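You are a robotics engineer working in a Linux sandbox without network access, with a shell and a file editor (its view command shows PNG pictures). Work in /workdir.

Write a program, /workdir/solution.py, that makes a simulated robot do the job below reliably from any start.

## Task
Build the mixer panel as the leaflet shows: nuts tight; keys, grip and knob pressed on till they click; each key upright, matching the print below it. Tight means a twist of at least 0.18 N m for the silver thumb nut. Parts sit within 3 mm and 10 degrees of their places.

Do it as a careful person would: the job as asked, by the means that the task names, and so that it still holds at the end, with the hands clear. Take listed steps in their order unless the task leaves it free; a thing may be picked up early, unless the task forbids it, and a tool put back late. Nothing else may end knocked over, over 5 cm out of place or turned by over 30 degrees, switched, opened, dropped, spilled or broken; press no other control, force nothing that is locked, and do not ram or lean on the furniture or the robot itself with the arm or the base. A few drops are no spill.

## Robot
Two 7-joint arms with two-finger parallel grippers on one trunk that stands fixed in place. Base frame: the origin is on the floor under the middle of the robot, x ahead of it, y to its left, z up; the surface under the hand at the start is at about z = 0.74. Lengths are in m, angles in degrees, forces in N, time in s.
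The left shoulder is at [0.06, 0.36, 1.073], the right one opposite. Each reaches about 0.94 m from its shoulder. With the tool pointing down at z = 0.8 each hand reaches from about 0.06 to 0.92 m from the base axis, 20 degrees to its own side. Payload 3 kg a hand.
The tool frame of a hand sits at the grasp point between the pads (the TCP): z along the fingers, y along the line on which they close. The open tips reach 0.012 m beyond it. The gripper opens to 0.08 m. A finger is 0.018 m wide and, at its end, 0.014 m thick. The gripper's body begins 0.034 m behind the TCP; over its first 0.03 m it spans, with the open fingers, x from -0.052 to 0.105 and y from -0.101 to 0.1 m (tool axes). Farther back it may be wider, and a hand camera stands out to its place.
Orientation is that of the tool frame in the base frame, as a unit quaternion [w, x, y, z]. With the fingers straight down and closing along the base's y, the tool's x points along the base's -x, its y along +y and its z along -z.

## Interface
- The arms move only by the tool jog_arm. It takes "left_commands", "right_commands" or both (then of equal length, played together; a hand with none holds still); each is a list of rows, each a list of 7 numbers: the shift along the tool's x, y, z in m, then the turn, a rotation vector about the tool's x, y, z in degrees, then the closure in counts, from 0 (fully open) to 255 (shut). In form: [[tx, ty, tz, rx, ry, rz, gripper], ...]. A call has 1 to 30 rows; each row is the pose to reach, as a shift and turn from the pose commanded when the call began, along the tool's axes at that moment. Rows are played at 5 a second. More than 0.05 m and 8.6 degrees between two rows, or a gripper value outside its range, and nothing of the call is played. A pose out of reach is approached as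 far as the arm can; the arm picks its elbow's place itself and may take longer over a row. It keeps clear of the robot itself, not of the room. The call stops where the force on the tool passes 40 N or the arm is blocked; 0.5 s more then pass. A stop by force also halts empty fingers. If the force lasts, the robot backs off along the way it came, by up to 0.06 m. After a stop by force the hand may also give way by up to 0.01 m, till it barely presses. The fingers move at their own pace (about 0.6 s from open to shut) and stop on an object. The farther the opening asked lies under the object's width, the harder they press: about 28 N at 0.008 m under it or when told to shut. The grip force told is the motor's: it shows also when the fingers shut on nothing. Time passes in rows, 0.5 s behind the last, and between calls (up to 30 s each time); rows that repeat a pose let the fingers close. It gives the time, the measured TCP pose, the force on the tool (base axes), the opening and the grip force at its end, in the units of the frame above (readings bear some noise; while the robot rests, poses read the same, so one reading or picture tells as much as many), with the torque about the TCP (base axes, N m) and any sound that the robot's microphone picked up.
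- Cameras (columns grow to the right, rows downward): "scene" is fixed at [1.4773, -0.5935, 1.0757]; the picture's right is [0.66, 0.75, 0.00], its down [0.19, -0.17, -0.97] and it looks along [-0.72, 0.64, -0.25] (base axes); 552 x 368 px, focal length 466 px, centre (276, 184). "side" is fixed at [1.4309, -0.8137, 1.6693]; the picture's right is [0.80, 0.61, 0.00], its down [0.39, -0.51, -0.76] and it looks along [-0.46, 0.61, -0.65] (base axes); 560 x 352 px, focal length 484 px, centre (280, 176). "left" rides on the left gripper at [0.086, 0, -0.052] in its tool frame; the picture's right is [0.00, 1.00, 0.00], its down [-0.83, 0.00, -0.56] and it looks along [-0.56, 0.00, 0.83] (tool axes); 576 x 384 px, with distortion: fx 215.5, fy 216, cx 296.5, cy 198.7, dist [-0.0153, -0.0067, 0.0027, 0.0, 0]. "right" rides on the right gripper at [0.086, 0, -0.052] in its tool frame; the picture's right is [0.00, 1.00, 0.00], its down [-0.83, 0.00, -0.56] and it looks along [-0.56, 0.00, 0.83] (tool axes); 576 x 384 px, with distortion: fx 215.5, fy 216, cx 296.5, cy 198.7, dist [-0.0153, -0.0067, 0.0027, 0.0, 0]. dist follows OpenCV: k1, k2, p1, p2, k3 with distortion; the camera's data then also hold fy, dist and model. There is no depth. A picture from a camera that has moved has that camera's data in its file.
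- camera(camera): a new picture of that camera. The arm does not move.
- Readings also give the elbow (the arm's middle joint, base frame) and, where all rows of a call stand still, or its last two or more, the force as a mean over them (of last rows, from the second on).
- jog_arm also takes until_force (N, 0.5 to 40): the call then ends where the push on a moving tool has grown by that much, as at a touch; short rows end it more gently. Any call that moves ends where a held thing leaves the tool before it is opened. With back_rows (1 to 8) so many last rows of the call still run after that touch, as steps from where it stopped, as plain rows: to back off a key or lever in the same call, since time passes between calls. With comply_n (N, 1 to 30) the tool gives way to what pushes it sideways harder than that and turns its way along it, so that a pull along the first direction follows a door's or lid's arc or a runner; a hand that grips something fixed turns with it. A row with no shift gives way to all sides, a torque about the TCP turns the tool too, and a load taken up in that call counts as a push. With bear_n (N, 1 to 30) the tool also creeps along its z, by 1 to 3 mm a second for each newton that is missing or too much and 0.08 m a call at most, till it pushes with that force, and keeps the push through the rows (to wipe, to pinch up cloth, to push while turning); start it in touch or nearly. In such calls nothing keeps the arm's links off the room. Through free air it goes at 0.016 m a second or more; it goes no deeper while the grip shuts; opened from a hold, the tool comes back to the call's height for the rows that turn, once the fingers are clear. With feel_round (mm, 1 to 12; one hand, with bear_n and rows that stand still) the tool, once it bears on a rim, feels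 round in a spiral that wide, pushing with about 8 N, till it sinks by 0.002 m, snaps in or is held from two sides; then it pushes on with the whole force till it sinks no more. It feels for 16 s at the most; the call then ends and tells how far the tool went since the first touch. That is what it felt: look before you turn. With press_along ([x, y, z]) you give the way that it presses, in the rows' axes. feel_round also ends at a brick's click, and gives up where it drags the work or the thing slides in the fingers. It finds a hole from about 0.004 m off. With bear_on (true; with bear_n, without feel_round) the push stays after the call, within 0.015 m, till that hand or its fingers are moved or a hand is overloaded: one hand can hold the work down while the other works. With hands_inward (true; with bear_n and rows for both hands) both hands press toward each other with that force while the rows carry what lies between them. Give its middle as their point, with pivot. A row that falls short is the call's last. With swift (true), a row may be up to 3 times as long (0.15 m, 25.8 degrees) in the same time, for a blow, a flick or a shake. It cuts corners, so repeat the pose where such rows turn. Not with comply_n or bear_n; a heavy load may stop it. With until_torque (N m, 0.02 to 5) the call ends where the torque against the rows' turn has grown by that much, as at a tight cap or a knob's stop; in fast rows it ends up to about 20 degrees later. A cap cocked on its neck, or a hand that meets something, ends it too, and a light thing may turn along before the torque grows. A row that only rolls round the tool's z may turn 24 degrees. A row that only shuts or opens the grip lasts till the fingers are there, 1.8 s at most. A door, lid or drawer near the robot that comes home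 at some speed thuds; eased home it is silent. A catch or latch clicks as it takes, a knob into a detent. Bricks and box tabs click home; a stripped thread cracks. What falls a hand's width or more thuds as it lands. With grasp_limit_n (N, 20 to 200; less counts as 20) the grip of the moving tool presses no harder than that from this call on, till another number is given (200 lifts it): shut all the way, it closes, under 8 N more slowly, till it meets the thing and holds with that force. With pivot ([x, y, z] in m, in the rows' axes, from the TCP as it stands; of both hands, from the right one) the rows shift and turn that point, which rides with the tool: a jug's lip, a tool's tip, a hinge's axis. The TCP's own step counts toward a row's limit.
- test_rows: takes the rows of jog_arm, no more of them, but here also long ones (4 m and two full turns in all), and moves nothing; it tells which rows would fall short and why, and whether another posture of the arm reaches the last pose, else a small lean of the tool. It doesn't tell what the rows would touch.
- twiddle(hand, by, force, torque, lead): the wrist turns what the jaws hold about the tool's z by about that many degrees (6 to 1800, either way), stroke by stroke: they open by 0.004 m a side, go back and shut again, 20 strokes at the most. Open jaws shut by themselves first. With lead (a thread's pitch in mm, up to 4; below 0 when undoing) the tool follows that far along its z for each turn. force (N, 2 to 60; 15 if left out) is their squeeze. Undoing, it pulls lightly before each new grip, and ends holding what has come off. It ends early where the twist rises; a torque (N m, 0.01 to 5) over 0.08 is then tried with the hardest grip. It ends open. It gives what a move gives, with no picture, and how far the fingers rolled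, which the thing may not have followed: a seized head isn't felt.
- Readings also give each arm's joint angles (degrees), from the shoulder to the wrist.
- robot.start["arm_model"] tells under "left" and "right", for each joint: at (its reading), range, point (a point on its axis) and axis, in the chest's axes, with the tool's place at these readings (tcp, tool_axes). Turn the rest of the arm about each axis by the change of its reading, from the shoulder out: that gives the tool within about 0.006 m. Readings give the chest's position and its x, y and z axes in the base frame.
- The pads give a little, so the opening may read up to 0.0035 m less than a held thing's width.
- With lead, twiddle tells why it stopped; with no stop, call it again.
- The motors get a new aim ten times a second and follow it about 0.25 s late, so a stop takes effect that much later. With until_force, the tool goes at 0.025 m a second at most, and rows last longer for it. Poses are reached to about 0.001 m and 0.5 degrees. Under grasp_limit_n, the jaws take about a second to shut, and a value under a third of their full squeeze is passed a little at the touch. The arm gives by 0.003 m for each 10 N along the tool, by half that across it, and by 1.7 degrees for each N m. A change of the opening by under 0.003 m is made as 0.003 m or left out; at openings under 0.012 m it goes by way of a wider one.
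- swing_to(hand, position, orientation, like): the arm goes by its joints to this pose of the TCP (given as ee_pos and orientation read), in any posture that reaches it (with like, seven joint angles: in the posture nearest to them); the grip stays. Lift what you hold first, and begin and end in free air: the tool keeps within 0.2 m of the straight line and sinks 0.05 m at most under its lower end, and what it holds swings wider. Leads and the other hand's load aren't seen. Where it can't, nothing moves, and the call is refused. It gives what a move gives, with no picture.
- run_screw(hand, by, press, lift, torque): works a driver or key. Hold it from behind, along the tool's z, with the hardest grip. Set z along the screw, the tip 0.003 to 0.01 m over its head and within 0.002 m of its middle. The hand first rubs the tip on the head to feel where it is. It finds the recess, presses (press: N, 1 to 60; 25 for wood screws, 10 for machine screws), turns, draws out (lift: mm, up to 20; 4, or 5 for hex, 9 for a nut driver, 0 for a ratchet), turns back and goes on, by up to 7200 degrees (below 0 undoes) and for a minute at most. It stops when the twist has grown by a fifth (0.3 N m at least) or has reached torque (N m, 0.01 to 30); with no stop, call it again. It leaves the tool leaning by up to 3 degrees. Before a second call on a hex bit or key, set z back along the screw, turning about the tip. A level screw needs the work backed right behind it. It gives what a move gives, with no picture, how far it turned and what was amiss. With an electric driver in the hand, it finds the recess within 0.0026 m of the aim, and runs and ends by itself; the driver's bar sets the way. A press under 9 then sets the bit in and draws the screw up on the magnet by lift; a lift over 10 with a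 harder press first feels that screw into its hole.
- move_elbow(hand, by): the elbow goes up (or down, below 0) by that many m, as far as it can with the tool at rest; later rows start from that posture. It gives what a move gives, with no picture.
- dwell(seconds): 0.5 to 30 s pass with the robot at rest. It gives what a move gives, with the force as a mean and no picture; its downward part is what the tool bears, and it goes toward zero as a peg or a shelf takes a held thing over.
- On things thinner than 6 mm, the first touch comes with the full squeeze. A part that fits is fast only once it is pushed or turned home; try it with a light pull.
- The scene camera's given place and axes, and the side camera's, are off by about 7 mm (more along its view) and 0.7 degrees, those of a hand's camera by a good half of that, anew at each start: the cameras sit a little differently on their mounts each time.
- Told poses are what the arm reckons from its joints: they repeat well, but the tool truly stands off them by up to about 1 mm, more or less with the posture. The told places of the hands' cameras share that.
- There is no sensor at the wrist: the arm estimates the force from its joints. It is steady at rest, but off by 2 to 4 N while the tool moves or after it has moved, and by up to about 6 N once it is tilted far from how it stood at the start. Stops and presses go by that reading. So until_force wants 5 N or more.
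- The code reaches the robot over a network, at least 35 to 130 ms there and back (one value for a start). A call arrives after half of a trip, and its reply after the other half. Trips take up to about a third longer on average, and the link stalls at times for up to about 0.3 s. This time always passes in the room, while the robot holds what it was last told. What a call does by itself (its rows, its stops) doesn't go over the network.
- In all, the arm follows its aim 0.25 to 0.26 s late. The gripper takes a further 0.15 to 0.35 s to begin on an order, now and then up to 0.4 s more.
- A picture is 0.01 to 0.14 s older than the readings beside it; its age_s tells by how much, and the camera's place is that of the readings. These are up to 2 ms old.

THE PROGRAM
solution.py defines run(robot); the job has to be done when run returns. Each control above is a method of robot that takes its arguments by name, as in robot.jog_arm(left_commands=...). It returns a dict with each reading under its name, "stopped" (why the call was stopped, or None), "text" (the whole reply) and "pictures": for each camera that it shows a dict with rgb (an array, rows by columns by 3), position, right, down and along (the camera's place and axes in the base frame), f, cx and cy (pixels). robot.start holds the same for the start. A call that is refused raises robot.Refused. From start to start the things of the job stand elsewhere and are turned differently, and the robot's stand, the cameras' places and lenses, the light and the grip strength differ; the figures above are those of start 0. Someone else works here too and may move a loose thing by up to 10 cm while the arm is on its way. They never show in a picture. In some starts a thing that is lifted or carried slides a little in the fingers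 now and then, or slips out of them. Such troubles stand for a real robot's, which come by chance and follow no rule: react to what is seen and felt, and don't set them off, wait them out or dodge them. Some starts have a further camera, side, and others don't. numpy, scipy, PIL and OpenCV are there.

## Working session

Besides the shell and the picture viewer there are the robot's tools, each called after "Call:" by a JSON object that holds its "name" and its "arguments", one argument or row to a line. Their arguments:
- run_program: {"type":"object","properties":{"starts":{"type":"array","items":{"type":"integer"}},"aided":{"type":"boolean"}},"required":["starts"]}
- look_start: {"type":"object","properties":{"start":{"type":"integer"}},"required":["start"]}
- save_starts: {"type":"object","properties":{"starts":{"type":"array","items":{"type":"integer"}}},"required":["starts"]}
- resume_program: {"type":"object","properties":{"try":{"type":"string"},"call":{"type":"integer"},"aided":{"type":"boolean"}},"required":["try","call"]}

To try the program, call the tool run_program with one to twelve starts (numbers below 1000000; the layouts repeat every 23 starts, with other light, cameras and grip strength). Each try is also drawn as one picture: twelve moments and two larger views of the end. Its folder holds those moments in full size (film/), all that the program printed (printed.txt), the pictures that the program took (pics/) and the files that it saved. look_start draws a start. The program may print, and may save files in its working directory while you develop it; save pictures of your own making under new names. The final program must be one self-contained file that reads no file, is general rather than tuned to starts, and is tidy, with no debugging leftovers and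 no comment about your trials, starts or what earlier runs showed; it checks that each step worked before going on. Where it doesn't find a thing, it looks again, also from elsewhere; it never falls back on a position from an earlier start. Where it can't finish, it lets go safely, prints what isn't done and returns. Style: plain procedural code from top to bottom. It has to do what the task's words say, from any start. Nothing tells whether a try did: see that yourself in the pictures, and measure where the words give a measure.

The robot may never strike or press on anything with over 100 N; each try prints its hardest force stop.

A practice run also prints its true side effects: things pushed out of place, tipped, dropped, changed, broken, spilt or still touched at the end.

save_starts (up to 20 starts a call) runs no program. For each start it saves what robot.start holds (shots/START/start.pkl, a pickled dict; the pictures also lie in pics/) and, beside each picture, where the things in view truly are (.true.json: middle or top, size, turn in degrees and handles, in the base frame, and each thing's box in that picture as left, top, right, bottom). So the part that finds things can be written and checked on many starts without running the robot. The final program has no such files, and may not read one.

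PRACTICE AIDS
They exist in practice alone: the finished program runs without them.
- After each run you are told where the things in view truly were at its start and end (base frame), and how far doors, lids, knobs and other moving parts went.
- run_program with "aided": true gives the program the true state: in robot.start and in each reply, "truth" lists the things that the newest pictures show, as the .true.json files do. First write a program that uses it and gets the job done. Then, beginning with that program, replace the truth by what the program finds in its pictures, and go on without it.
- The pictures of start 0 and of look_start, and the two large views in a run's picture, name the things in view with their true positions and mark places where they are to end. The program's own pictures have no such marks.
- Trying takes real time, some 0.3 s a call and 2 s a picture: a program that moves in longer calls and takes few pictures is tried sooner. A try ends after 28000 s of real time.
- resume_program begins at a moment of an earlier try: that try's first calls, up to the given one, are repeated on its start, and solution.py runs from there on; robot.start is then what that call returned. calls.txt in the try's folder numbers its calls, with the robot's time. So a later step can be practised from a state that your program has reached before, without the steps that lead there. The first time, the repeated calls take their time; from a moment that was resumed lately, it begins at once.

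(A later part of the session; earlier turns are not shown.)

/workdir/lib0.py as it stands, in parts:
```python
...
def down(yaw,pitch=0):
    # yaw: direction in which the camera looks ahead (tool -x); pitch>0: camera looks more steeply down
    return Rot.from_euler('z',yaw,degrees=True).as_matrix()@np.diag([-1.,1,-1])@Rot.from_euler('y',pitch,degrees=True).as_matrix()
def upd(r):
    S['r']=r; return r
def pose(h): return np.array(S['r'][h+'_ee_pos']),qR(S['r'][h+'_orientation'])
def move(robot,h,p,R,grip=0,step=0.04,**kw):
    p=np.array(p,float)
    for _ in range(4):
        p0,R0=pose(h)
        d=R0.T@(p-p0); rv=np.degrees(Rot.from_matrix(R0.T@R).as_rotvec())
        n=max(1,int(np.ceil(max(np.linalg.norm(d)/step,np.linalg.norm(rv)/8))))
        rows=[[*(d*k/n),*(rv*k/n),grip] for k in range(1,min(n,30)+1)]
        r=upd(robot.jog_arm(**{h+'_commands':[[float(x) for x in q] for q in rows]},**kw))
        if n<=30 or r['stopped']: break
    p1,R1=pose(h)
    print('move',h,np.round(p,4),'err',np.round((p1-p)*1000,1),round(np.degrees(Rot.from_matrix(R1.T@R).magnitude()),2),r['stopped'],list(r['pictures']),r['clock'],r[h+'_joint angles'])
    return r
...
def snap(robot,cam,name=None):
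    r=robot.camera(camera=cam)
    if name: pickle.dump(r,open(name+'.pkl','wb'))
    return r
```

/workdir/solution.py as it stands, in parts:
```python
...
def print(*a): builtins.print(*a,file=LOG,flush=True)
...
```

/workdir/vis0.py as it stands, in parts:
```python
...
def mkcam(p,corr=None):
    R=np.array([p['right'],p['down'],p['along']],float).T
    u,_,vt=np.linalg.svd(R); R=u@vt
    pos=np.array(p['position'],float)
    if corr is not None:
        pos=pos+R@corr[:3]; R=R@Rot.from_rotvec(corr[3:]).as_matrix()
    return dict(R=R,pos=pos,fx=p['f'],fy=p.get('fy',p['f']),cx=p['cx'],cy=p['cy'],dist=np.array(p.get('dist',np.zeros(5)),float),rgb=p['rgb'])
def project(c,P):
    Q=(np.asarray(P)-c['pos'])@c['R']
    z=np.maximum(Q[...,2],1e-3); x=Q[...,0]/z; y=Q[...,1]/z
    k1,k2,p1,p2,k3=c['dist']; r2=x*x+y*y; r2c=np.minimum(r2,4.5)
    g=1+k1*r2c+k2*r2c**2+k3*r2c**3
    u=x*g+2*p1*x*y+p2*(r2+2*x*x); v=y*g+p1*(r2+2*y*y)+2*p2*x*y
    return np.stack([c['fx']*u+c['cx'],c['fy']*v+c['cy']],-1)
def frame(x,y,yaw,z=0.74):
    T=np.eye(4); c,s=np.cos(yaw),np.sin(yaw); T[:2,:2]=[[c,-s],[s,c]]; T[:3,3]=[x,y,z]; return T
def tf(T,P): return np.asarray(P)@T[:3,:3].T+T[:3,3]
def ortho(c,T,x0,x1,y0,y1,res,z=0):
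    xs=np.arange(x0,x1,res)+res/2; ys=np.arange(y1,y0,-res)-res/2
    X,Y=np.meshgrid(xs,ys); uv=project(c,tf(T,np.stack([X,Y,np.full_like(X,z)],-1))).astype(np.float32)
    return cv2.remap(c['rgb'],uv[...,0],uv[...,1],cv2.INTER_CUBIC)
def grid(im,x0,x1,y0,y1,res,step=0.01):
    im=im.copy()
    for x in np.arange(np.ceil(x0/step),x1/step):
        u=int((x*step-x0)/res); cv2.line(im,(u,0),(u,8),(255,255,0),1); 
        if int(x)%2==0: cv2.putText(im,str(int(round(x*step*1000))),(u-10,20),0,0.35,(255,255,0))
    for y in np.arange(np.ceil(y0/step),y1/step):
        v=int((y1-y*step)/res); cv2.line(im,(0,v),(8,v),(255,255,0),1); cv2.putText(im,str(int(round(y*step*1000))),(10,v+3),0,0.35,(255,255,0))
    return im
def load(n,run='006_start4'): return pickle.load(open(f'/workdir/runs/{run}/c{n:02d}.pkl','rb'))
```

View /workdir/v/a.png

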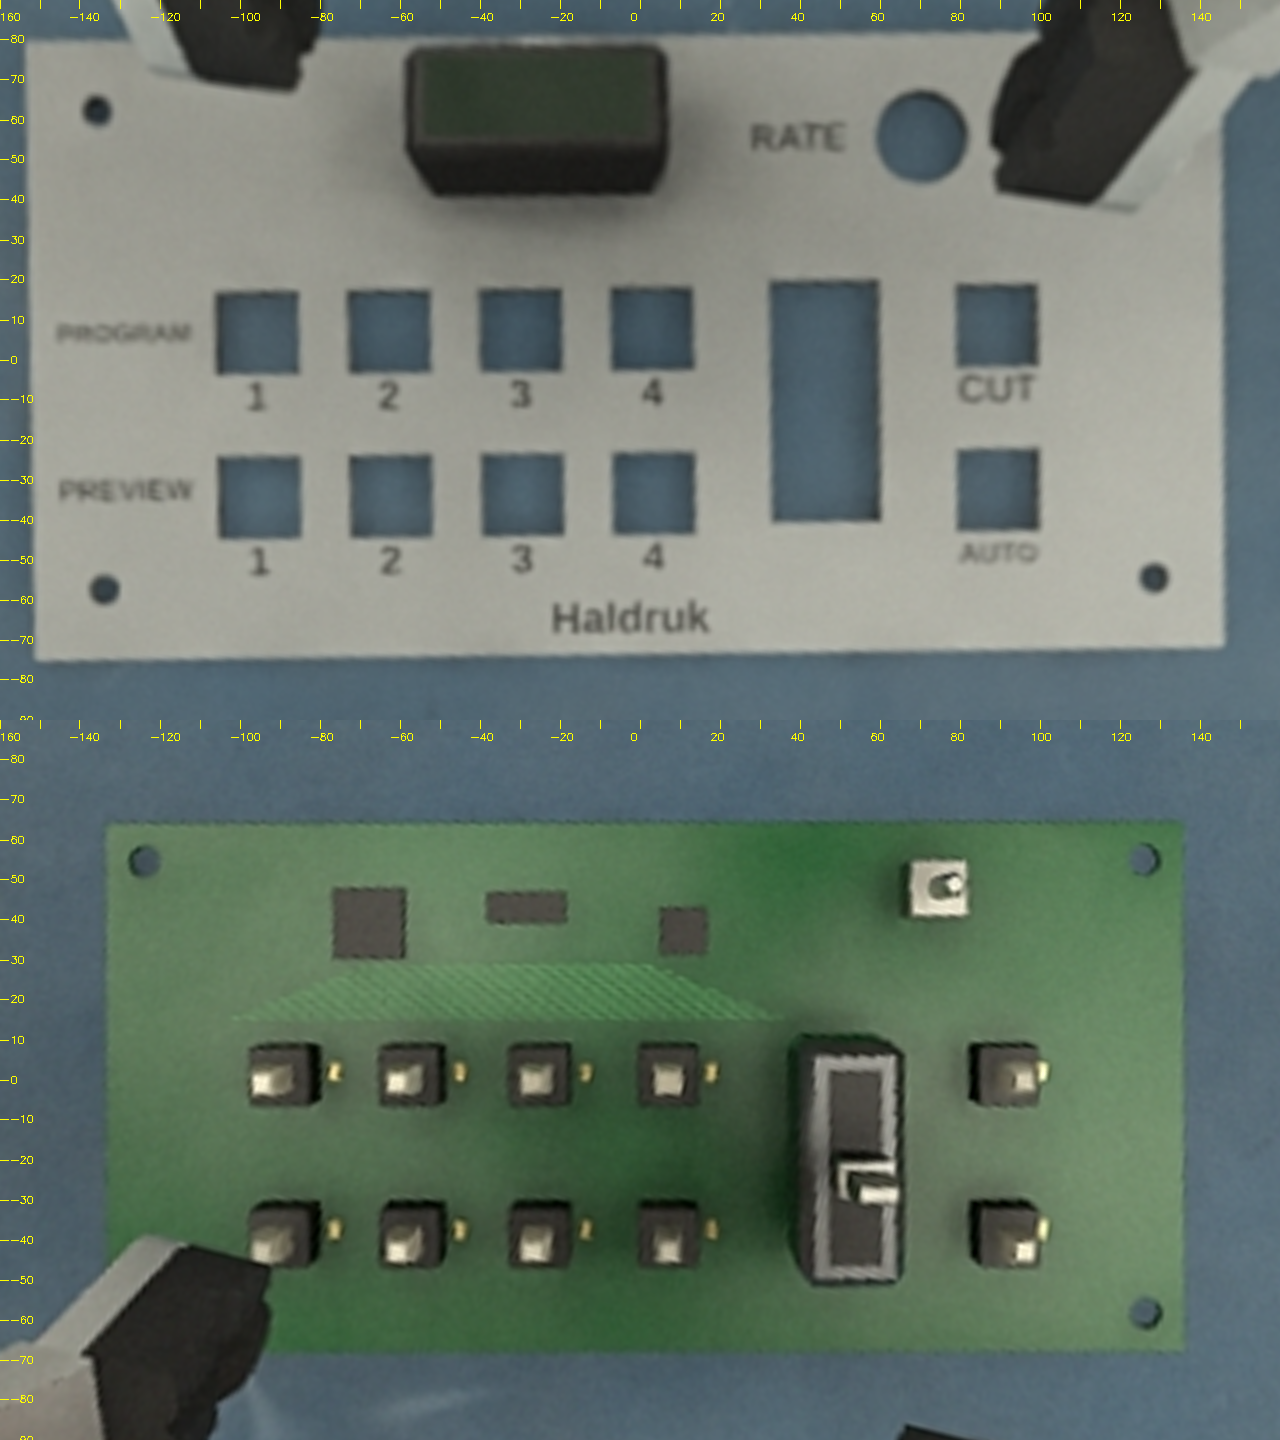

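```bash
cd /workdir; cat >> vis0.py <<'E'
def seg(a,b,step=0.004,gap=0.0015):
    a=np.array(a,float); b=np.array(b,float); L=np.linalg.norm(b-a); t=(b-a)/L
    s=np.linspace(gap,L-gap,max(2,int((L-2*gap)/step)+1))
    return np.hstack([a+s[:,None]*t,np.tile(t,(len(s),1))])
def rect(x,y,hx,hy,z,sign=1,**k):
    c=[(x-hx,y-hy,z),(x+hx,y-hy,z),(x+hx,y+hy,z),(x-hx,y+hy,z)]
    E=np.vstack([seg(c[i],c[(i+1)%4],**k) for i in range(4)]); E[:,3:]*=sign; return E
def ring(x,y,r,z,sign=1,n=12):
    a=np.arange(n)*2*np.pi/n
    return np.stack([x+r*np.cos(a),y+r*np.sin(a),np.full(n,z),-sign*np.sin(a),sign*np.cos(a),np.zeros(n)],1)
def sample(img,uv):
    uv=uv.astype(np.float32)
    return np.stack([map_coordinates(img[...,k],[uv[...,1],uv[...,0]],order=1,mode='nearest') for k in range(3)],-1)
def find_edges(c,T,E,w,reach):
    """w: colour weights; the left of the tangent (seen from above) is higher in that channel"""
    if 'img' not in c: c['img']=cv2.GaussianBlur(c['rgb'].astype(np.float32),(0,0),0.7)
    P=tf(T,E[:,:3]); uv=project(c,P); t=project(c,tf(T,E[:,:3]+1e-4*E[:,3:6]))-uv
    t/=np.linalg.norm(t,axis=1,keepdims=True)+1e-12; n=np.stack([t[:,1],-t[:,0]],1)
    s=np.arange(-reach-1,reach+1.01,0.5)
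    prof=sum(sample(c['img'],uv[:,None]+s[None,:,None]*n[:,None]+k*t[:,None]) for k in (-0.8,0,0.8))/3
    prof=prof@np.asarray(w,float) if np.ndim(w)==1 else np.einsum('nsk,nk->ns',prof,w)
    g=prof[:,2:]-prof[:,:-2]; s=s[1:-1]
    i=np.argmax((g*np.exp(-0.5*(s/(reach))**2))[:,1:-1],1)+1; a=np.arange(len(i))
    for _ in range(2):
        i=np.clip(i+(g[a,i+1]>g[a,i])*1-(g[a,i-1]>g[a,i])*1,1,len(s)-2)
    g0,g1,g2=g[a,i-1],g[a,i],g[a,i+1]
    d=s[i]+0.5*np.clip(0.5*(g0-g2)/np.minimum(g0-2*g1+g2,-1e-6),-1,1)
    H,W=c['rgb'].shape[:2]
    ok=(g1>3)&(g1>=g0)&(g1>=g2)&(uv[:,0]>4)&(uv[:,0]<W-5)&(uv[:,1]>4)&(uv[:,1]<H-5)
    if 'mask' in c: ok&=c['mask'][np.clip(uv[:,1],0,H-1).astype(int),np.clip(uv[:,0],0,W-1).astype(int)]==0
    return uv+d[:,None]*n,n,ok,g1
def draw(c,P,im=None,s=3,col=(255,0,255)):
    if im is None: im=cv2.resize(c['rgb'],None,fx=s,fy=s,interpolation=cv2.INTER_CUBIC)
    for u in project(c,P): cv2.circle(im,tuple(int(x) for x in (u+0.5)*s),1,col,-1)
    return im
def handmask(c):
    m=np.zeros(c['rgb'].shape[:2],np.uint8)
    cv2.fillPoly(m,[np.array([[60,384],[150,290],[160,255],[230,255],[230,340],[170,384]]),np.array([[530,384],[440,290],[430,255],[362,255],[362,340],[420,384]])],1)
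    m[370:]=1; c['mask']=m; return c
E
cat > cal1.py <<'E'
from vis0 import *
from scipy.optimize import least_squares
G0=dict(hx=145,hy=75,z=2,sx=128,sy=58,r=3.5,k0=-90,kp=32,k5=90,y1=4,y2=-36,kw=10,fx=48,fy=-14,fw=13,fh=29,ox=72,oy=50,orr=11)
def plate(g):
    g={k:v/1000 for k,v in g.items()}; z=g['z']
    def rc(x,y,hx,hy,sign,nx,ny):
        o=[]
        for (a,b,n) in (((-1,-1),(1,-1),nx),((1,-1),(1,1),ny),((1,1),(-1,1),nx),((-1,1),(-1,-1),ny)):
            a=np.array([x+a[0]*hx,y+a[1]*hy,z]); b=np.array([x+b[0]*hx,y+b[1]*hy,z]); s=(np.arange(n)+1)/(n+1)
            o.append(np.hstack([a+s[:,None]*(b-a),np.tile(sign*(b-a)/np.linalg.norm(b-a),(n,1))]))
        return np.vstack(o)
    L=[rc(0,0,g['hx'],g['hy'],1,50,25),rc(g['fx'],g['fy'],g['fw'],g['fh'],-1,5,12),ring(g['ox'],g['oy'],g['orr'],z,-1,16)]
    L+=[ring(a*g['sx'],b*g['sy'],g['r'],z,-1,8) for a in(-1,1) for b in (-1,1)]
    L+=[rc(x,y,g['kw'],g['kw'],-1,4,4) for x in [g['k0']+i*g['kp'] for i in range(4)]+[g['k5']] for y in (g['y1'],g['y2'])]
    return np.vstack(L)
pics=[load(n)[1] for n in range(9)]
def dT(T,v):
    D=np.eye(4); D[:3,:3]=Rot.from_rotvec(v[3:]).as_matrix(); D[:3,3]=v[:3]; return T@D
free=[k for k in G0 if k not in('z',)]
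E=plate(G0); obs=[]; T0=frame(0.679,-0.664,np.radians(-82))
for p in pics:
    c=handmask(mkcam(p)); v=np.zeros(6)
    for reach in (9,7,4,2,2):
        q,n,ok,g=find_edges(c,dT(T0,v),E,(1,0,0),reach)
        f=lambda v:np.r_[((project(c,tf(dT(T0,v),E[ok,:3]))-q[ok])*n[ok]).sum(1),v/0.01]
        s=least_squares(f,v,loss='cauchy',f_scale=reach/5,x_scale=0.001); v=s.x
    print(ok.sum(),np.round(np.median(abs(s.fun)),2),np.round(v[:3]*1000,1),np.round(np.degrees(v[3:]),2))
    obs.append((q,n,ok))
def res(x,show=False):
    g=dict(G0); g.update({k:G0[k]+x[10+6*9+i]*1000 for i,k in enumerate(free)}); E=plate(g)
    T=frame(0.679+x[6],-0.664+x[7],np.radians(-82)+x[8],0.74+x[9]); out=[]
    for i,(p,(q,n,ok)) in enumerate(zip(pics,obs)):
        c=mkcam(p,x[:6]); d=x[10+6*i:16+6*i]; c['pos']=c['pos']+d[:3]; c['R']=Rot.from_rotvec(d[3:]).as_matrix()@c['R']
        r=((project(c,tf(T,E[ok,:3]))-q[ok])*n[ok]).sum(1)/0.2; out+=[np.sign(r)*np.sqrt(np.log1p(r*r)),d/([0.0003]*3+[0.001]*3)]
        if show: print(i,np.round(np.median(abs(r))*0.2,3),np.round(d[:3]*1000,2),np.round(np.degrees(d[3:]),3))
    out.append([(g['hx']-145)/0.01,x[9]/0.001])
    if show: print({k:round(float(v),2) for k,v in g.items()})
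    return np.concatenate(out)
s=least_squares(res,np.zeros(10+54+len(free)),x_scale=0.001,max_nfev=40)
res(s.x,True); print(np.round(s.x[:3]*1000,2),np.round(np.degrees(s.x[3:6]),3),s.x[6:10]*1000)
print('sd',np.sqrt(np.diag(np.linalg.inv(s.jac.T@s.jac)))[:10]*1000)
np.save('corr4r.npy',s.x[:6])
E
time python3 cal1.py
```

```text
345 0.11 [-3.2  2.1  5.5] [0.48 0.16 0.62]
351 0.11 [-3.2 -1.3  5.2] [0.27 0.4  0.6 ]
340 0.08 [-1.3 -2.4  5.5] [-0.27  0.38  0.57]
375 0.08 [ 0.7 -1.4  5.5] [-0.43  0.03  0.63]
361 0.14 [-2.1 -2.1  5.5] [0.1  0.39 0.65]
339 0.11 [-3.4  0.2  5.6] [0.32 0.02 0.66]
353 0.09 [-1.3  2.1  5.4] [ 0.25 -0.27  0.63]
340 0.11 [0.7 1.2 5.4] [-0.13 -0.34  0.68]
367 0.1 [-3.2  2.   5.7] [0.44 0.11 0.64]
0 0.069 [ 0.02 -0.09 -0.23] [-0.024  0.015 -0.018]
1 0.052 [0.08 0.27 0.33] [-0.049  0.015  0.025]
2 0.057 [-0.06  0.15  0.02] [-0.057 -0.023  0.055]
3 0.072 [ 0.08  0.05 -0.17] [-0.048  0.026  0.002]
4 0.07 [-0.12 -0.23  0.15] [-0.038  0.028 -0.013]
5 0.104 [-0.33 -0.26 -0.26] [-0.035 -0.082  0.001]
6 0.053 [ 0.07 -0.11  0.16] [-0.029  0.011  0.015]
7 0.06 [0.14 0.09 0.06] [-0.013  0.005 -0.046]
8 0.082 [ 0.12  0.13 -0.18] [ 0.004 -0.024 -0.017]
{'hx': 145.0, 'hy': 75.07, 'z': 2.0, 'sx': 127.88, 'sy': 57.96, 'r': 3.43, 'k0': -89.91, 'kp': 31.98, 'k5': 89.95, 'y1': 4.06, 'y2': -35.97, 'kw': 10.07, 'fx': 48.0, 'fy': -13.99, 'fw': 13.39, 'fh': 29.39, 'ox': 71.97, 'oy': 49.98, 'orr': 11.23}
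[-1.3  -1.2   3.21] [ 0.387 -0.243  0.334] [-0.38380688  1.04015873  4.08178481  1.45415865]
sd [0.23228107 0.28288232 0.58416808 0.37458119 1.08436735 2.37550997
 0.11392289 0.12200678 2.57543817 0.63417791]
real	0m4.153s
user	0m6.428s
sys	0m0.135s
```

```bash
cd /workdir
cat > geo.py <<'E'
from vis0 import *
from scipy.optimize import least_squares
def rc(x,y,hx,hy,z,sign,nx,ny,sides=(0,1,2,3)):
    o=[]
    for k,(a,b,n) in enumerate((((-1,-1),(1,-1),nx),((1,-1),(1,1),ny),((1,1),(-1,1),nx),((-1,1),(-1,-1),ny))):
        if k not in sides: continue
        a=np.array([x+a[0]*hx,y+a[1]*hy,z]); b=np.array([x+b[0]*hx,y+b[1]*hy,z]); s=(np.arange(n)+1)/(n+1)
        o.append(np.hstack([a+s[:,None]*(b-a),np.tile(sign*(b-a)/np.linalg.norm(b-a),(n,1))]))
    return np.vstack(o)
def dT(T,v):
    D=np.eye(4); D[:3,:3]=Rot.from_rotvec(v[3:]).as_matrix(); D[:3,3]=v[:3]; return T@D
def bundle(pics,model,G0,free,p0,corr=None,reaches=(9,7,4,2,2),cal=False,z0=0.74):
    mm=lambda g:{k:v/1000 for k,v in g.items()}
    E,W=model(mm(G0)); obs=[]; T0=frame(p0[0],p0[1],np.radians(p0[2]),z0); N=len(pics)
    for p in pics:
        c=handmask(mkcam(p,corr)); v=np.zeros(6)
        for reach in reaches:
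            q,n,ok,g=find_edges(c,dT(T0,v),E,W,reach)
            f=lambda v:np.r_[((project(c,tf(dT(T0,v),E[ok,:3]))-q[ok])*n[ok]).sum(1),v/0.005]
            s=least_squares(f,v,loss='cauchy',f_scale=reach/5,x_scale=0.001); v=s.x
        obs.append((q,n,ok))
    def res(x,show=False):
        g=dict(G0); g.update({k:G0[k]+x[10+6*N+i]*1000 for i,k in enumerate(free)}); E,_=model(mm(g))
        T=frame(p0[0]+x[6],p0[1]+x[7],np.radians(p0[2])+x[8],z0+x[9]); out=[]
        for i,(p,(q,n,ok)) in enumerate(zip(pics,obs)):
            c=mkcam(p,x[:6] if cal else corr); d=x[10+6*i:16+6*i]; c['pos']=c['pos']+d[:3]; c['R']=Rot.from_rotvec(d[3:]).as_matrix()@c['R']
            r=((project(c,tf(T,E[ok,:3]))-q[ok])*n[ok]).sum(1)/0.2; out+=[np.sign(r)*np.sqrt(np.log1p(r*r)),d/([0.0003]*3+[0.001]*3)]
            if show: print(i,ok.sum(),np.round(np.median(abs(r))*0.2,3),np.round(d[:3]*1000,2),np.round(np.degrees(d[3:]),3))
        out+=[[x[9]/0.001],x[:6]/0.01,x[10+6*N:]/0.01]
        if show: print({k:round(float(v),2) for k,v in g.items()})
        return np.concatenate(out)
    s=least_squares(res,np.zeros(10+6*N+len(free)),x_scale=0.001,max_nfev=40); x=s.x
    res(x,True); print(np.round(x[:3]*1000,2),np.round(np.degrees(x[3:6]),3),x[6:10]*1000)
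    return x[:6],frame(p0[0]+x[6],p0[1]+x[7],np.radians(p0[2])+x[8],z0+x[9])
def pack(L): return np.vstack([e for e,w in L]),np.vstack([np.tile(w,(len(e),1)) for e,w in L]).astype(float)
def crop(c,P,half,s,marks=None):
    u=project(c,np.array(P)); M=np.array([[s,0,half*s-s*u[0]],[0,s,half*s-s*u[1]]])
    im=cv2.warpAffine(c['rgb'],M,(2*half*s,2*half*s),flags=cv2.INTER_CUBIC)
    if marks is not None:
        for q in (project(c,marks)-u+half)*s: cv2.circle(im,(int(q[0]),int(q[1])),1,(255,0,255),-1)
    return im[::-1,::-1,::-1]
def box(x,y,hx,hy,z0,z1): return np.vstack([rc(x,y,hx,hy,z,1,8,8)[:,:3] for z in (z0,z1)]+[[[x+a*hx,y+b*hy,z] for z in np.linspace(z0,z1,6)] for a in(-1,1) for b in(-1,1)])
def cyl(x,y,r,z0,z1): return np.vstack([ring(x,y,r,z,1,20)[:,:3] for z in (z0,z1)])
E
cat > g1.py <<'E'
from geo import *
cr=np.load('corr4r.npy')
def ch(g): return pack([(rc(g['x'],g['y'],g['lx'],g['ly'],g['lz'],1,40,16),(1,0,0))])
_,Tc=bundle([load(n)[1] for n in range(9,15)],ch,dict(x=0,y=0,lx=105,ly=45,lz=4),['lx','ly'],(0.506,-0.232,177),cr,z0=0.7405)
def bo(g):
    w=(0,1,-1)
    return pack([(rc(0,0,g['hx'],g['hy'],g['z'],1,50,25),w)]+[(ring(a*g['sx'],b*g['sy'],g['r'],g['z'],-1,8),w) for a in(-1,1) for b in (-1,1)]
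      +[(rc(g['c%dx'%i],g['c%dy'%i],g['c%dw'%i],g['c%dh'%i],g['cz'],-1,4,3),(0,1,0)) for i in range(3)])
G=dict(hx=138,hy=68,z=1.6,sx=128,sy=58,r=4,cz=3,c0x=-70,c0y=42,c0w=9,c0h=9,c1x=-30,c1y=46,c1w=10,c1h=4,c2x=10,c2y=40,c2w=6,c2h=6)
cl,Tb=bundle([load(n)[1] for n in range(22,28)],bo,G,[k for k in G if k not in('hx','z')],(0.518,0.089,104),cal=True)
pickle.dump((cr,cl,Tc,Tb),open('g4.pkl','wb'))
M=np.vstack([rc(0,0,.145,.075,z,1,100,50)[:,:3] for z in(0,.022)]+[cyl(a*.128,b*.058,.003,.013,.041) for a in(-1,1) for b in(-1,1)])
r1=[crop(mkcam(load(n)[1],cr),tf(Tc,P),36,6,tf(Tc,M)) for n,P in((15,(-.128,-.058,.02)),(16,(-.128,-.058,.02)),(17,(-.128,-.058,.02)),(18,(-.128,-.058,.02)))]
M=np.vstack([box(.048,-.014,.012,.028,.0016,.028),box(.048,-.014,.005,.003,.028,.046),box(.09,.004,.007,.007,.0016,.01),box(.09,.004,.0035,.0035,.01,.022),box(.072,.05,.007,.007,.0016,.01),cyl(.072,.05,.003,.01,.028)])
r2=[crop(mkcam(load(n)[1],cl),tf(Tb,(.048,-.014,.025)),36,6,tf(Tb,M)) for n in(23,24,26,27)]
r3=[crop(mkcam(load(n)[1],cl),tf(Tb,(.08,.03,.012)),36,6,tf(Tb,M)) for n in(23,24,26,27)]
cv2.imwrite('v/a.png',np.vstack([np.hstack(r) for r in(r1,r2,r3)]))
E
python3 g1.py
```

```text
0 94 0.074 [-0.15  0.15  0.17] [0.02  0.023 0.028]
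1 109 0.095 [-0.    0.16 -0.01] [-0.012 -0.019 -0.072]
2 112 0.085 [-0.05 -0.19 -0.25] [-0.056  0.013  0.018]
3 88 0.077 [ 0.04 -0.17 -0.2 ] [-0.019  0.006 -0.021]
4 99 0.099 [0.06 0.13 0.1 ] [0.013 0.035 0.024]
5 112 0.079 [ 0.11 -0.07 -0.28] [-0.105  0.027  0.014]
{'x': 0.0, 'y': 0.0, 'lx': 100.06, 'ly': 44.97, 'lz': 4.0}
[0. 0. 0.] [0. 0. 0.] [-0.59618444  1.24161911 -9.79161992  5.22414733]
0 199 0.062 [-0.06  0.12  0.33] [ 0.001  0.004 -0.009]
1 208 0.079 [0.12 0.12 0.03] [-0.048  0.038  0.018]
2 200 0.075 [-0.11 -0.02 -0.24] [-0.024 -0.034 -0.014]
3 212 0.09 [ 0.17  0.01 -0.02] [-0.011  0.026  0.019]
4 158 0.073 [-0.2  -0.21 -0.02] [-0.031 -0.01   0.03 ]
5 204 0.093 [ 0.08 -0.02 -0.05] [-0.034 -0.009 -0.049]
{'hx': 138.0, 'hy': 67.96, 'z': 1.6, 'sx': 127.84, 'sy': 57.99, 'r': 3.53, 'cz': 2.9, 'c0x': -69.93, 'c0y': 41.96, 'c0w': 9.53, 'c0h': 9.39, 'c1x': -30.02, 'c1y': 46.0, 'c1w': 10.42, 'c1h': 4.37, 'c2x': 9.98, 'c2y': 40.03, 'c2w': 6.38, 'c2h': 6.36}
[-1.46 -1.32 -4.44] [-0.003 -0.054  0.071] [ 0.2227377   0.18522174  0.13184168 -0.32498233]
```

View /workdir/v/a.png

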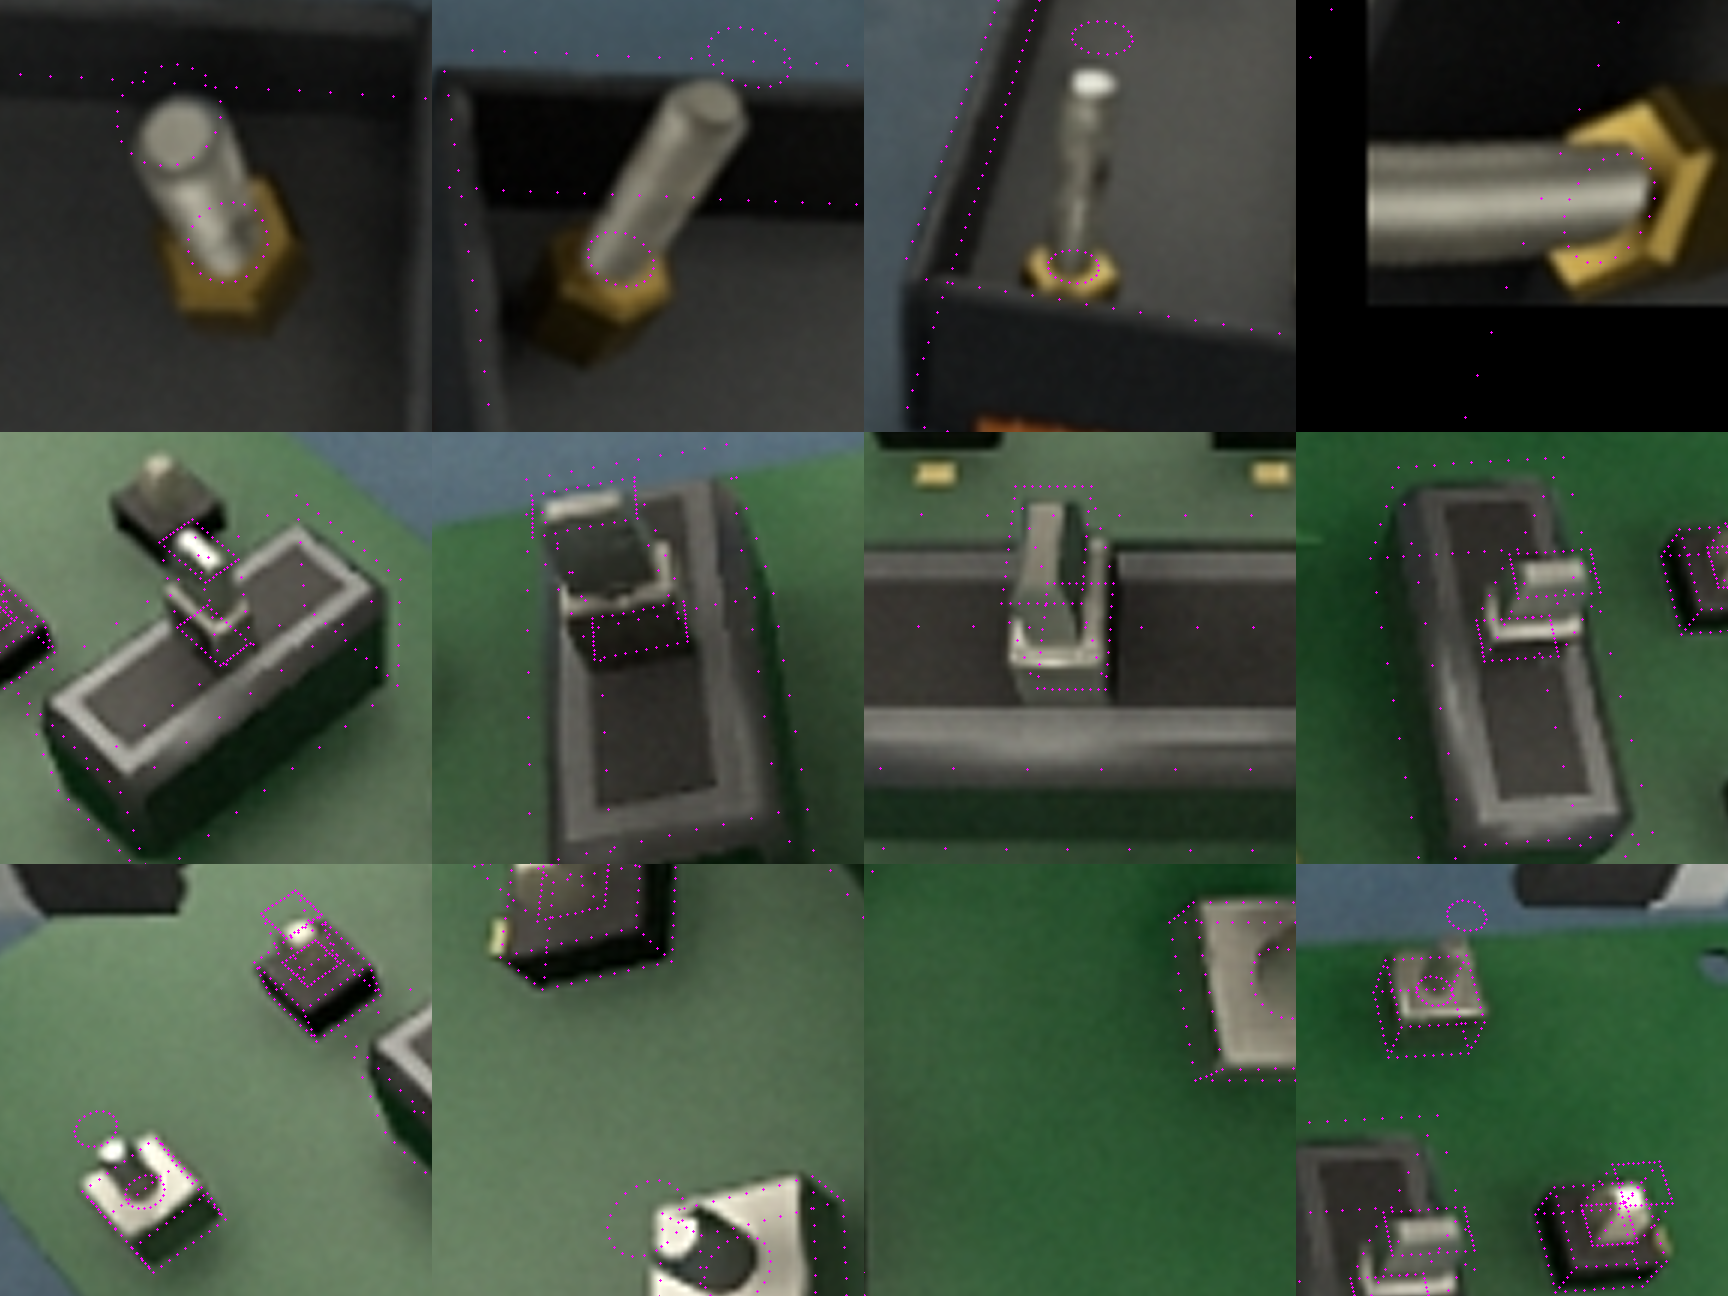

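```bash
cd /workdir; cat > g2.py <<'E'
from geo import *
cr,cl,Tc,Tb=pickle.load(open('g4.pkl','rb')); Z=0.7412
C={n:mkcam(load(n)[1],cr) for n in range(22)}
def row(T,M,ns,h=28,s=7,z=0.01): return np.hstack([crop(C[n],tf(T,(0,0,z)),h,s,tf(T,M)) for n in ns])
r=[row(frame(0.6955,-0.2565,np.radians(10),Z),box(0,0,.009,.009,0,.016),(17,18,19,20)),
row(frame(0.678,-0.353,0,Z),np.vstack([cyl(0,0,.013,.007,.017),cyl(0,0,.007,0,.007)]),(17,18,20,21)),
row(frame(0.7665,-0.2445,0,Z),cyl(0,0,.009,0,.02),(17,18,19,20))]
B=(-0.04,0.04,-0.04,0.04,0.08/392)
r.append(np.hstack([grid(ortho(C[n],frame(0.66,-0.1,0,Z),*B,z=0.008),*B)[...,::-1] for n in (15,16,17,19)]))
cv2.imwrite('v/a.png',np.vstack(r))
E
python3 g2.py
```

```text
(no output)
```

View /workdir/v/a.png

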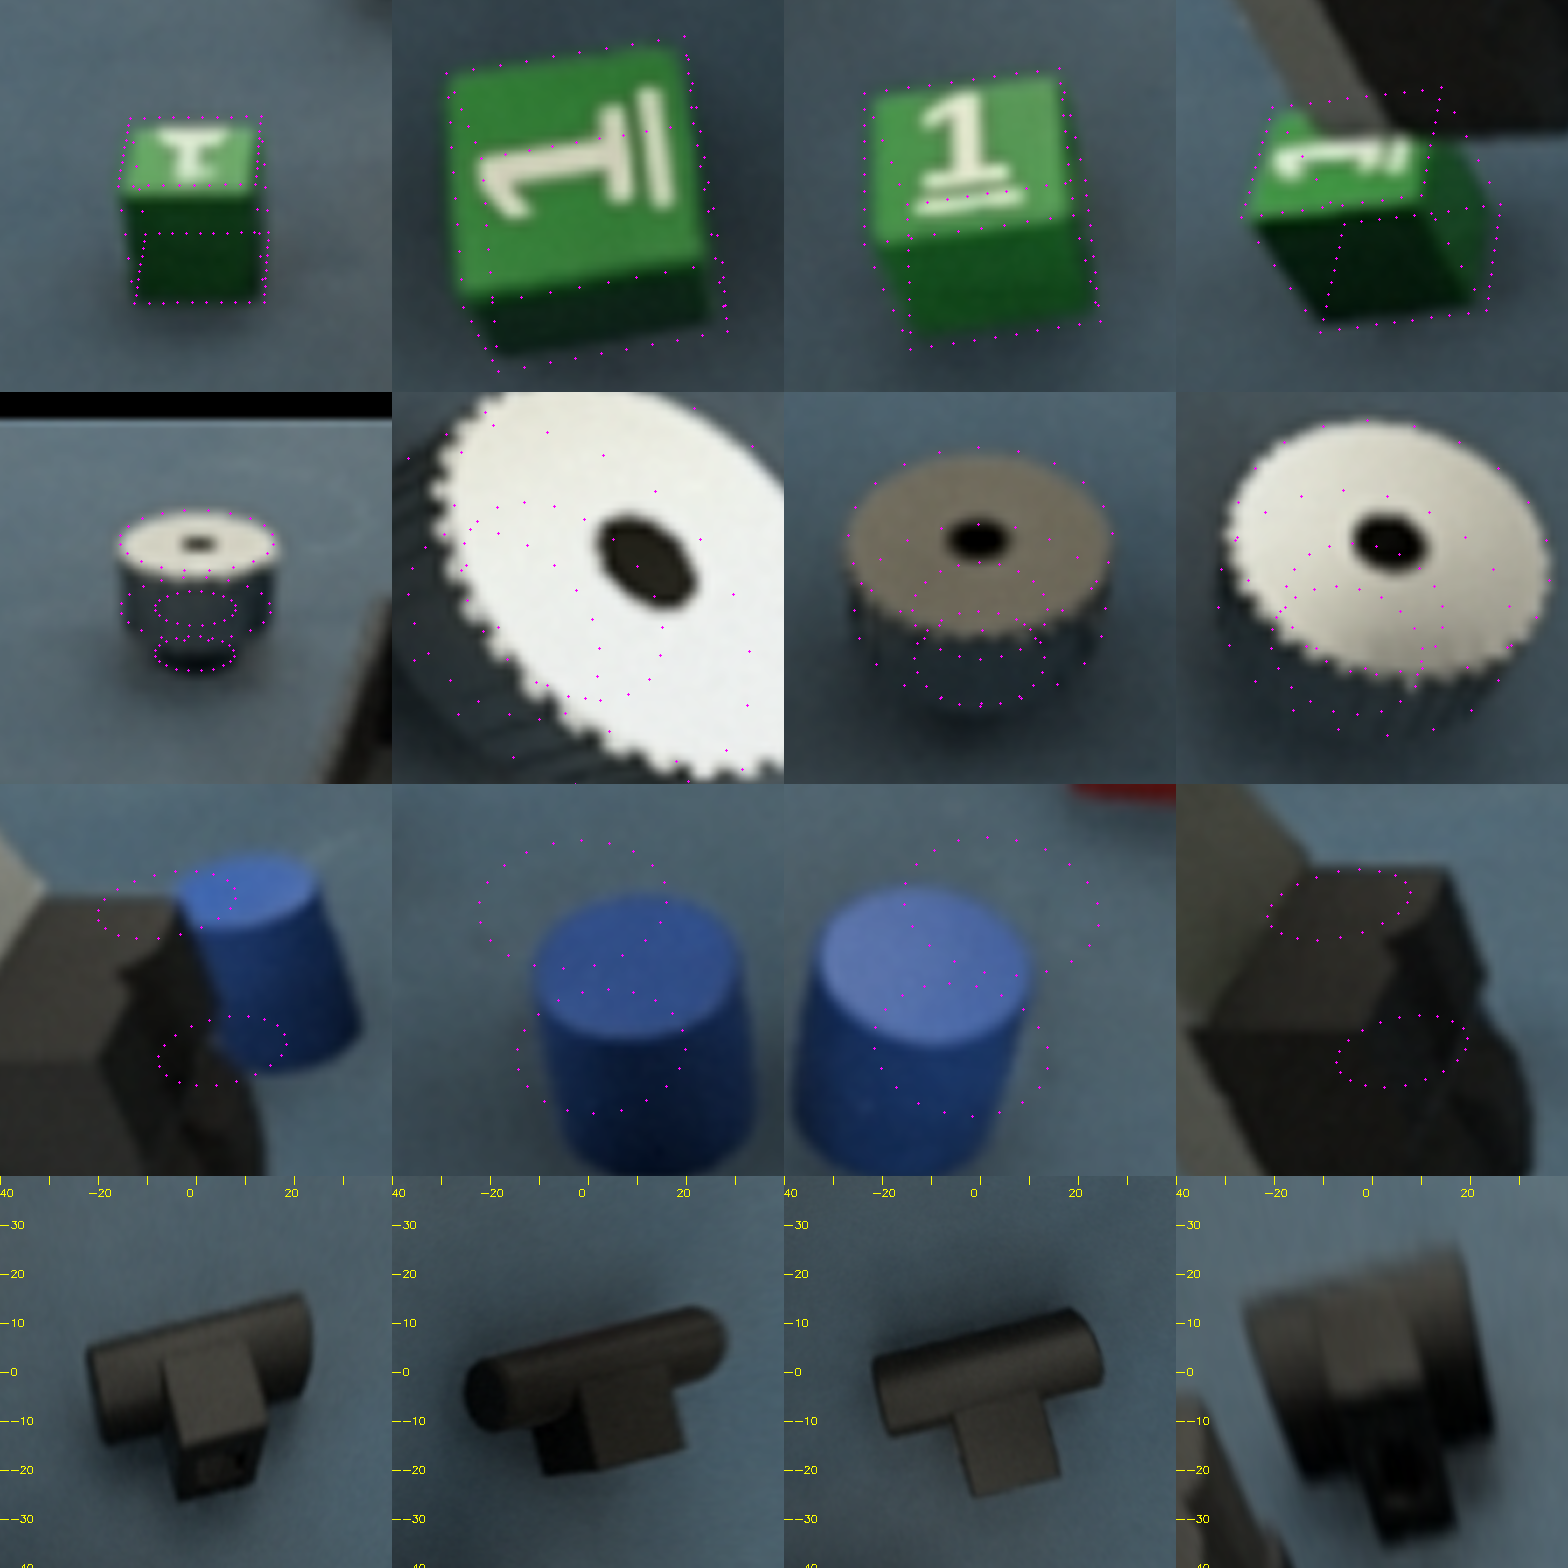

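```bash
cd /workdir
python3 - <<'E'
from vis0 import *
B=(0.1,1.3,-0.9,0.9,0.004); L=[]
for i in (0,1,2,3,5,9,12,16,20,4,8,19):
    s=pickle.load(open(f'shots/{i}/start.pkl','rb'))
    im=ortho(mkcam(s['pictures']['side']),frame(0,0,0),*B)
    for x in np.arange(0.2,1.3,0.2): cv2.line(im,(int((x-0.1)/0.004),0),(int((x-0.1)/0.004),450),(255,255,0),1)
    for y in (-0.6,-0.3,0,0.3,0.6): cv2.line(im,(0,int((0.9-y)/0.004)),(300,int((0.9-y)/0.004)),(255,255,0),1)
    for y in (-0.36,0.36):
        for r in (0.79,0.89): cv2.circle(im,(-10,int((0.9-y)/0.004)),int(r/0.004),(255,0,255),1)
    cv2.putText(im,str(i),(5,25),0,0.8,(0,255,255),2); L.append(im[:450,:300])
cv2.imwrite('v/a.png',np.vstack([np.hstack(L[:6]),np.hstack(L[6:])])[...,::-1])
E
```

```text
(no output)
```

View /workdir/v/a.png

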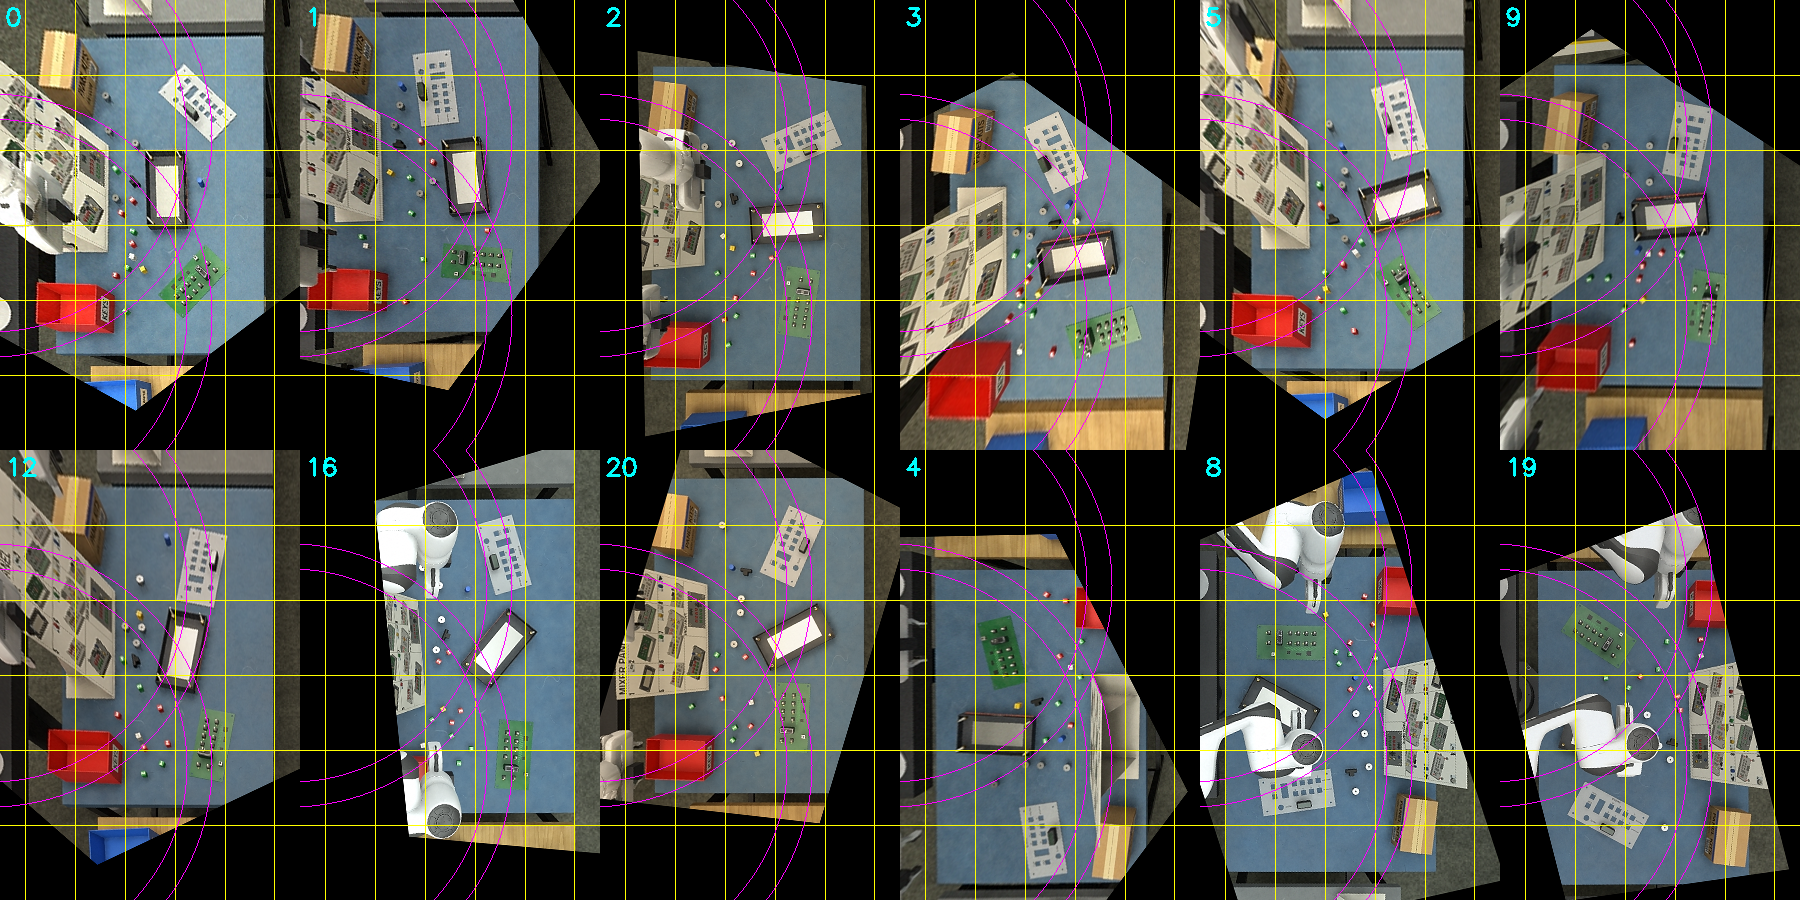

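```bash
cd /workdir
cat lib0.py > solution.py; cat >> solution.py <<'E'
def tr(r,name):
    return [(t['centre'],t['yaw'],t['tilt']) for t in r['truth'] if t['name']==name]
def drag(robot,h,name,xy,z,pitch,d,turn,N):
    R=down(0,pitch)
    move(robot,h,[xy[0]-0.03,xy[1],0.9],R); print(tr(snap(robot,h),name))
    move(robot,h,[*xy,z+0.025],R)
    r=move(robot,h,[*xy,z],R,step=0.003,until_force=6); print(r[h+'_ee_pos'],r[h+'_wrist_force'])
    p,_=pose(h)
    r=move(robot,h,p-[0,0,N*0.0003],R); print(r[h+'_ee_pos'],r[h+'_wrist_force'])
    p,_=pose(h)
    r=move(robot,h,p+[*d,0],down(turn,pitch),step=0.008); print(r[h+'_ee_pos'],r[h+'_wrist_force'])
    p,_=pose(h)
    move(robot,h,p+[0,0,0.12],down(turn,pitch)); print(tr(snap(robot,h),name))
def run(robot):
    upd(robot.start)
    drag(robot,'right','circuit board',(0.903,-0.26),0.745,-22,(-0.06,0),0,6)
    move(robot,'right',[0.6,-0.5,1.05],down(0))
    drag(robot,'left','face plate',(0.865,0.43),0.745,-15,(-0.07,0.02),15,6)
    drag(robot,'left','panel chassis',(0.82,0.10),0.75,-15,(-0.05,0.05),15,10)
E
```

```text
(no output)
```

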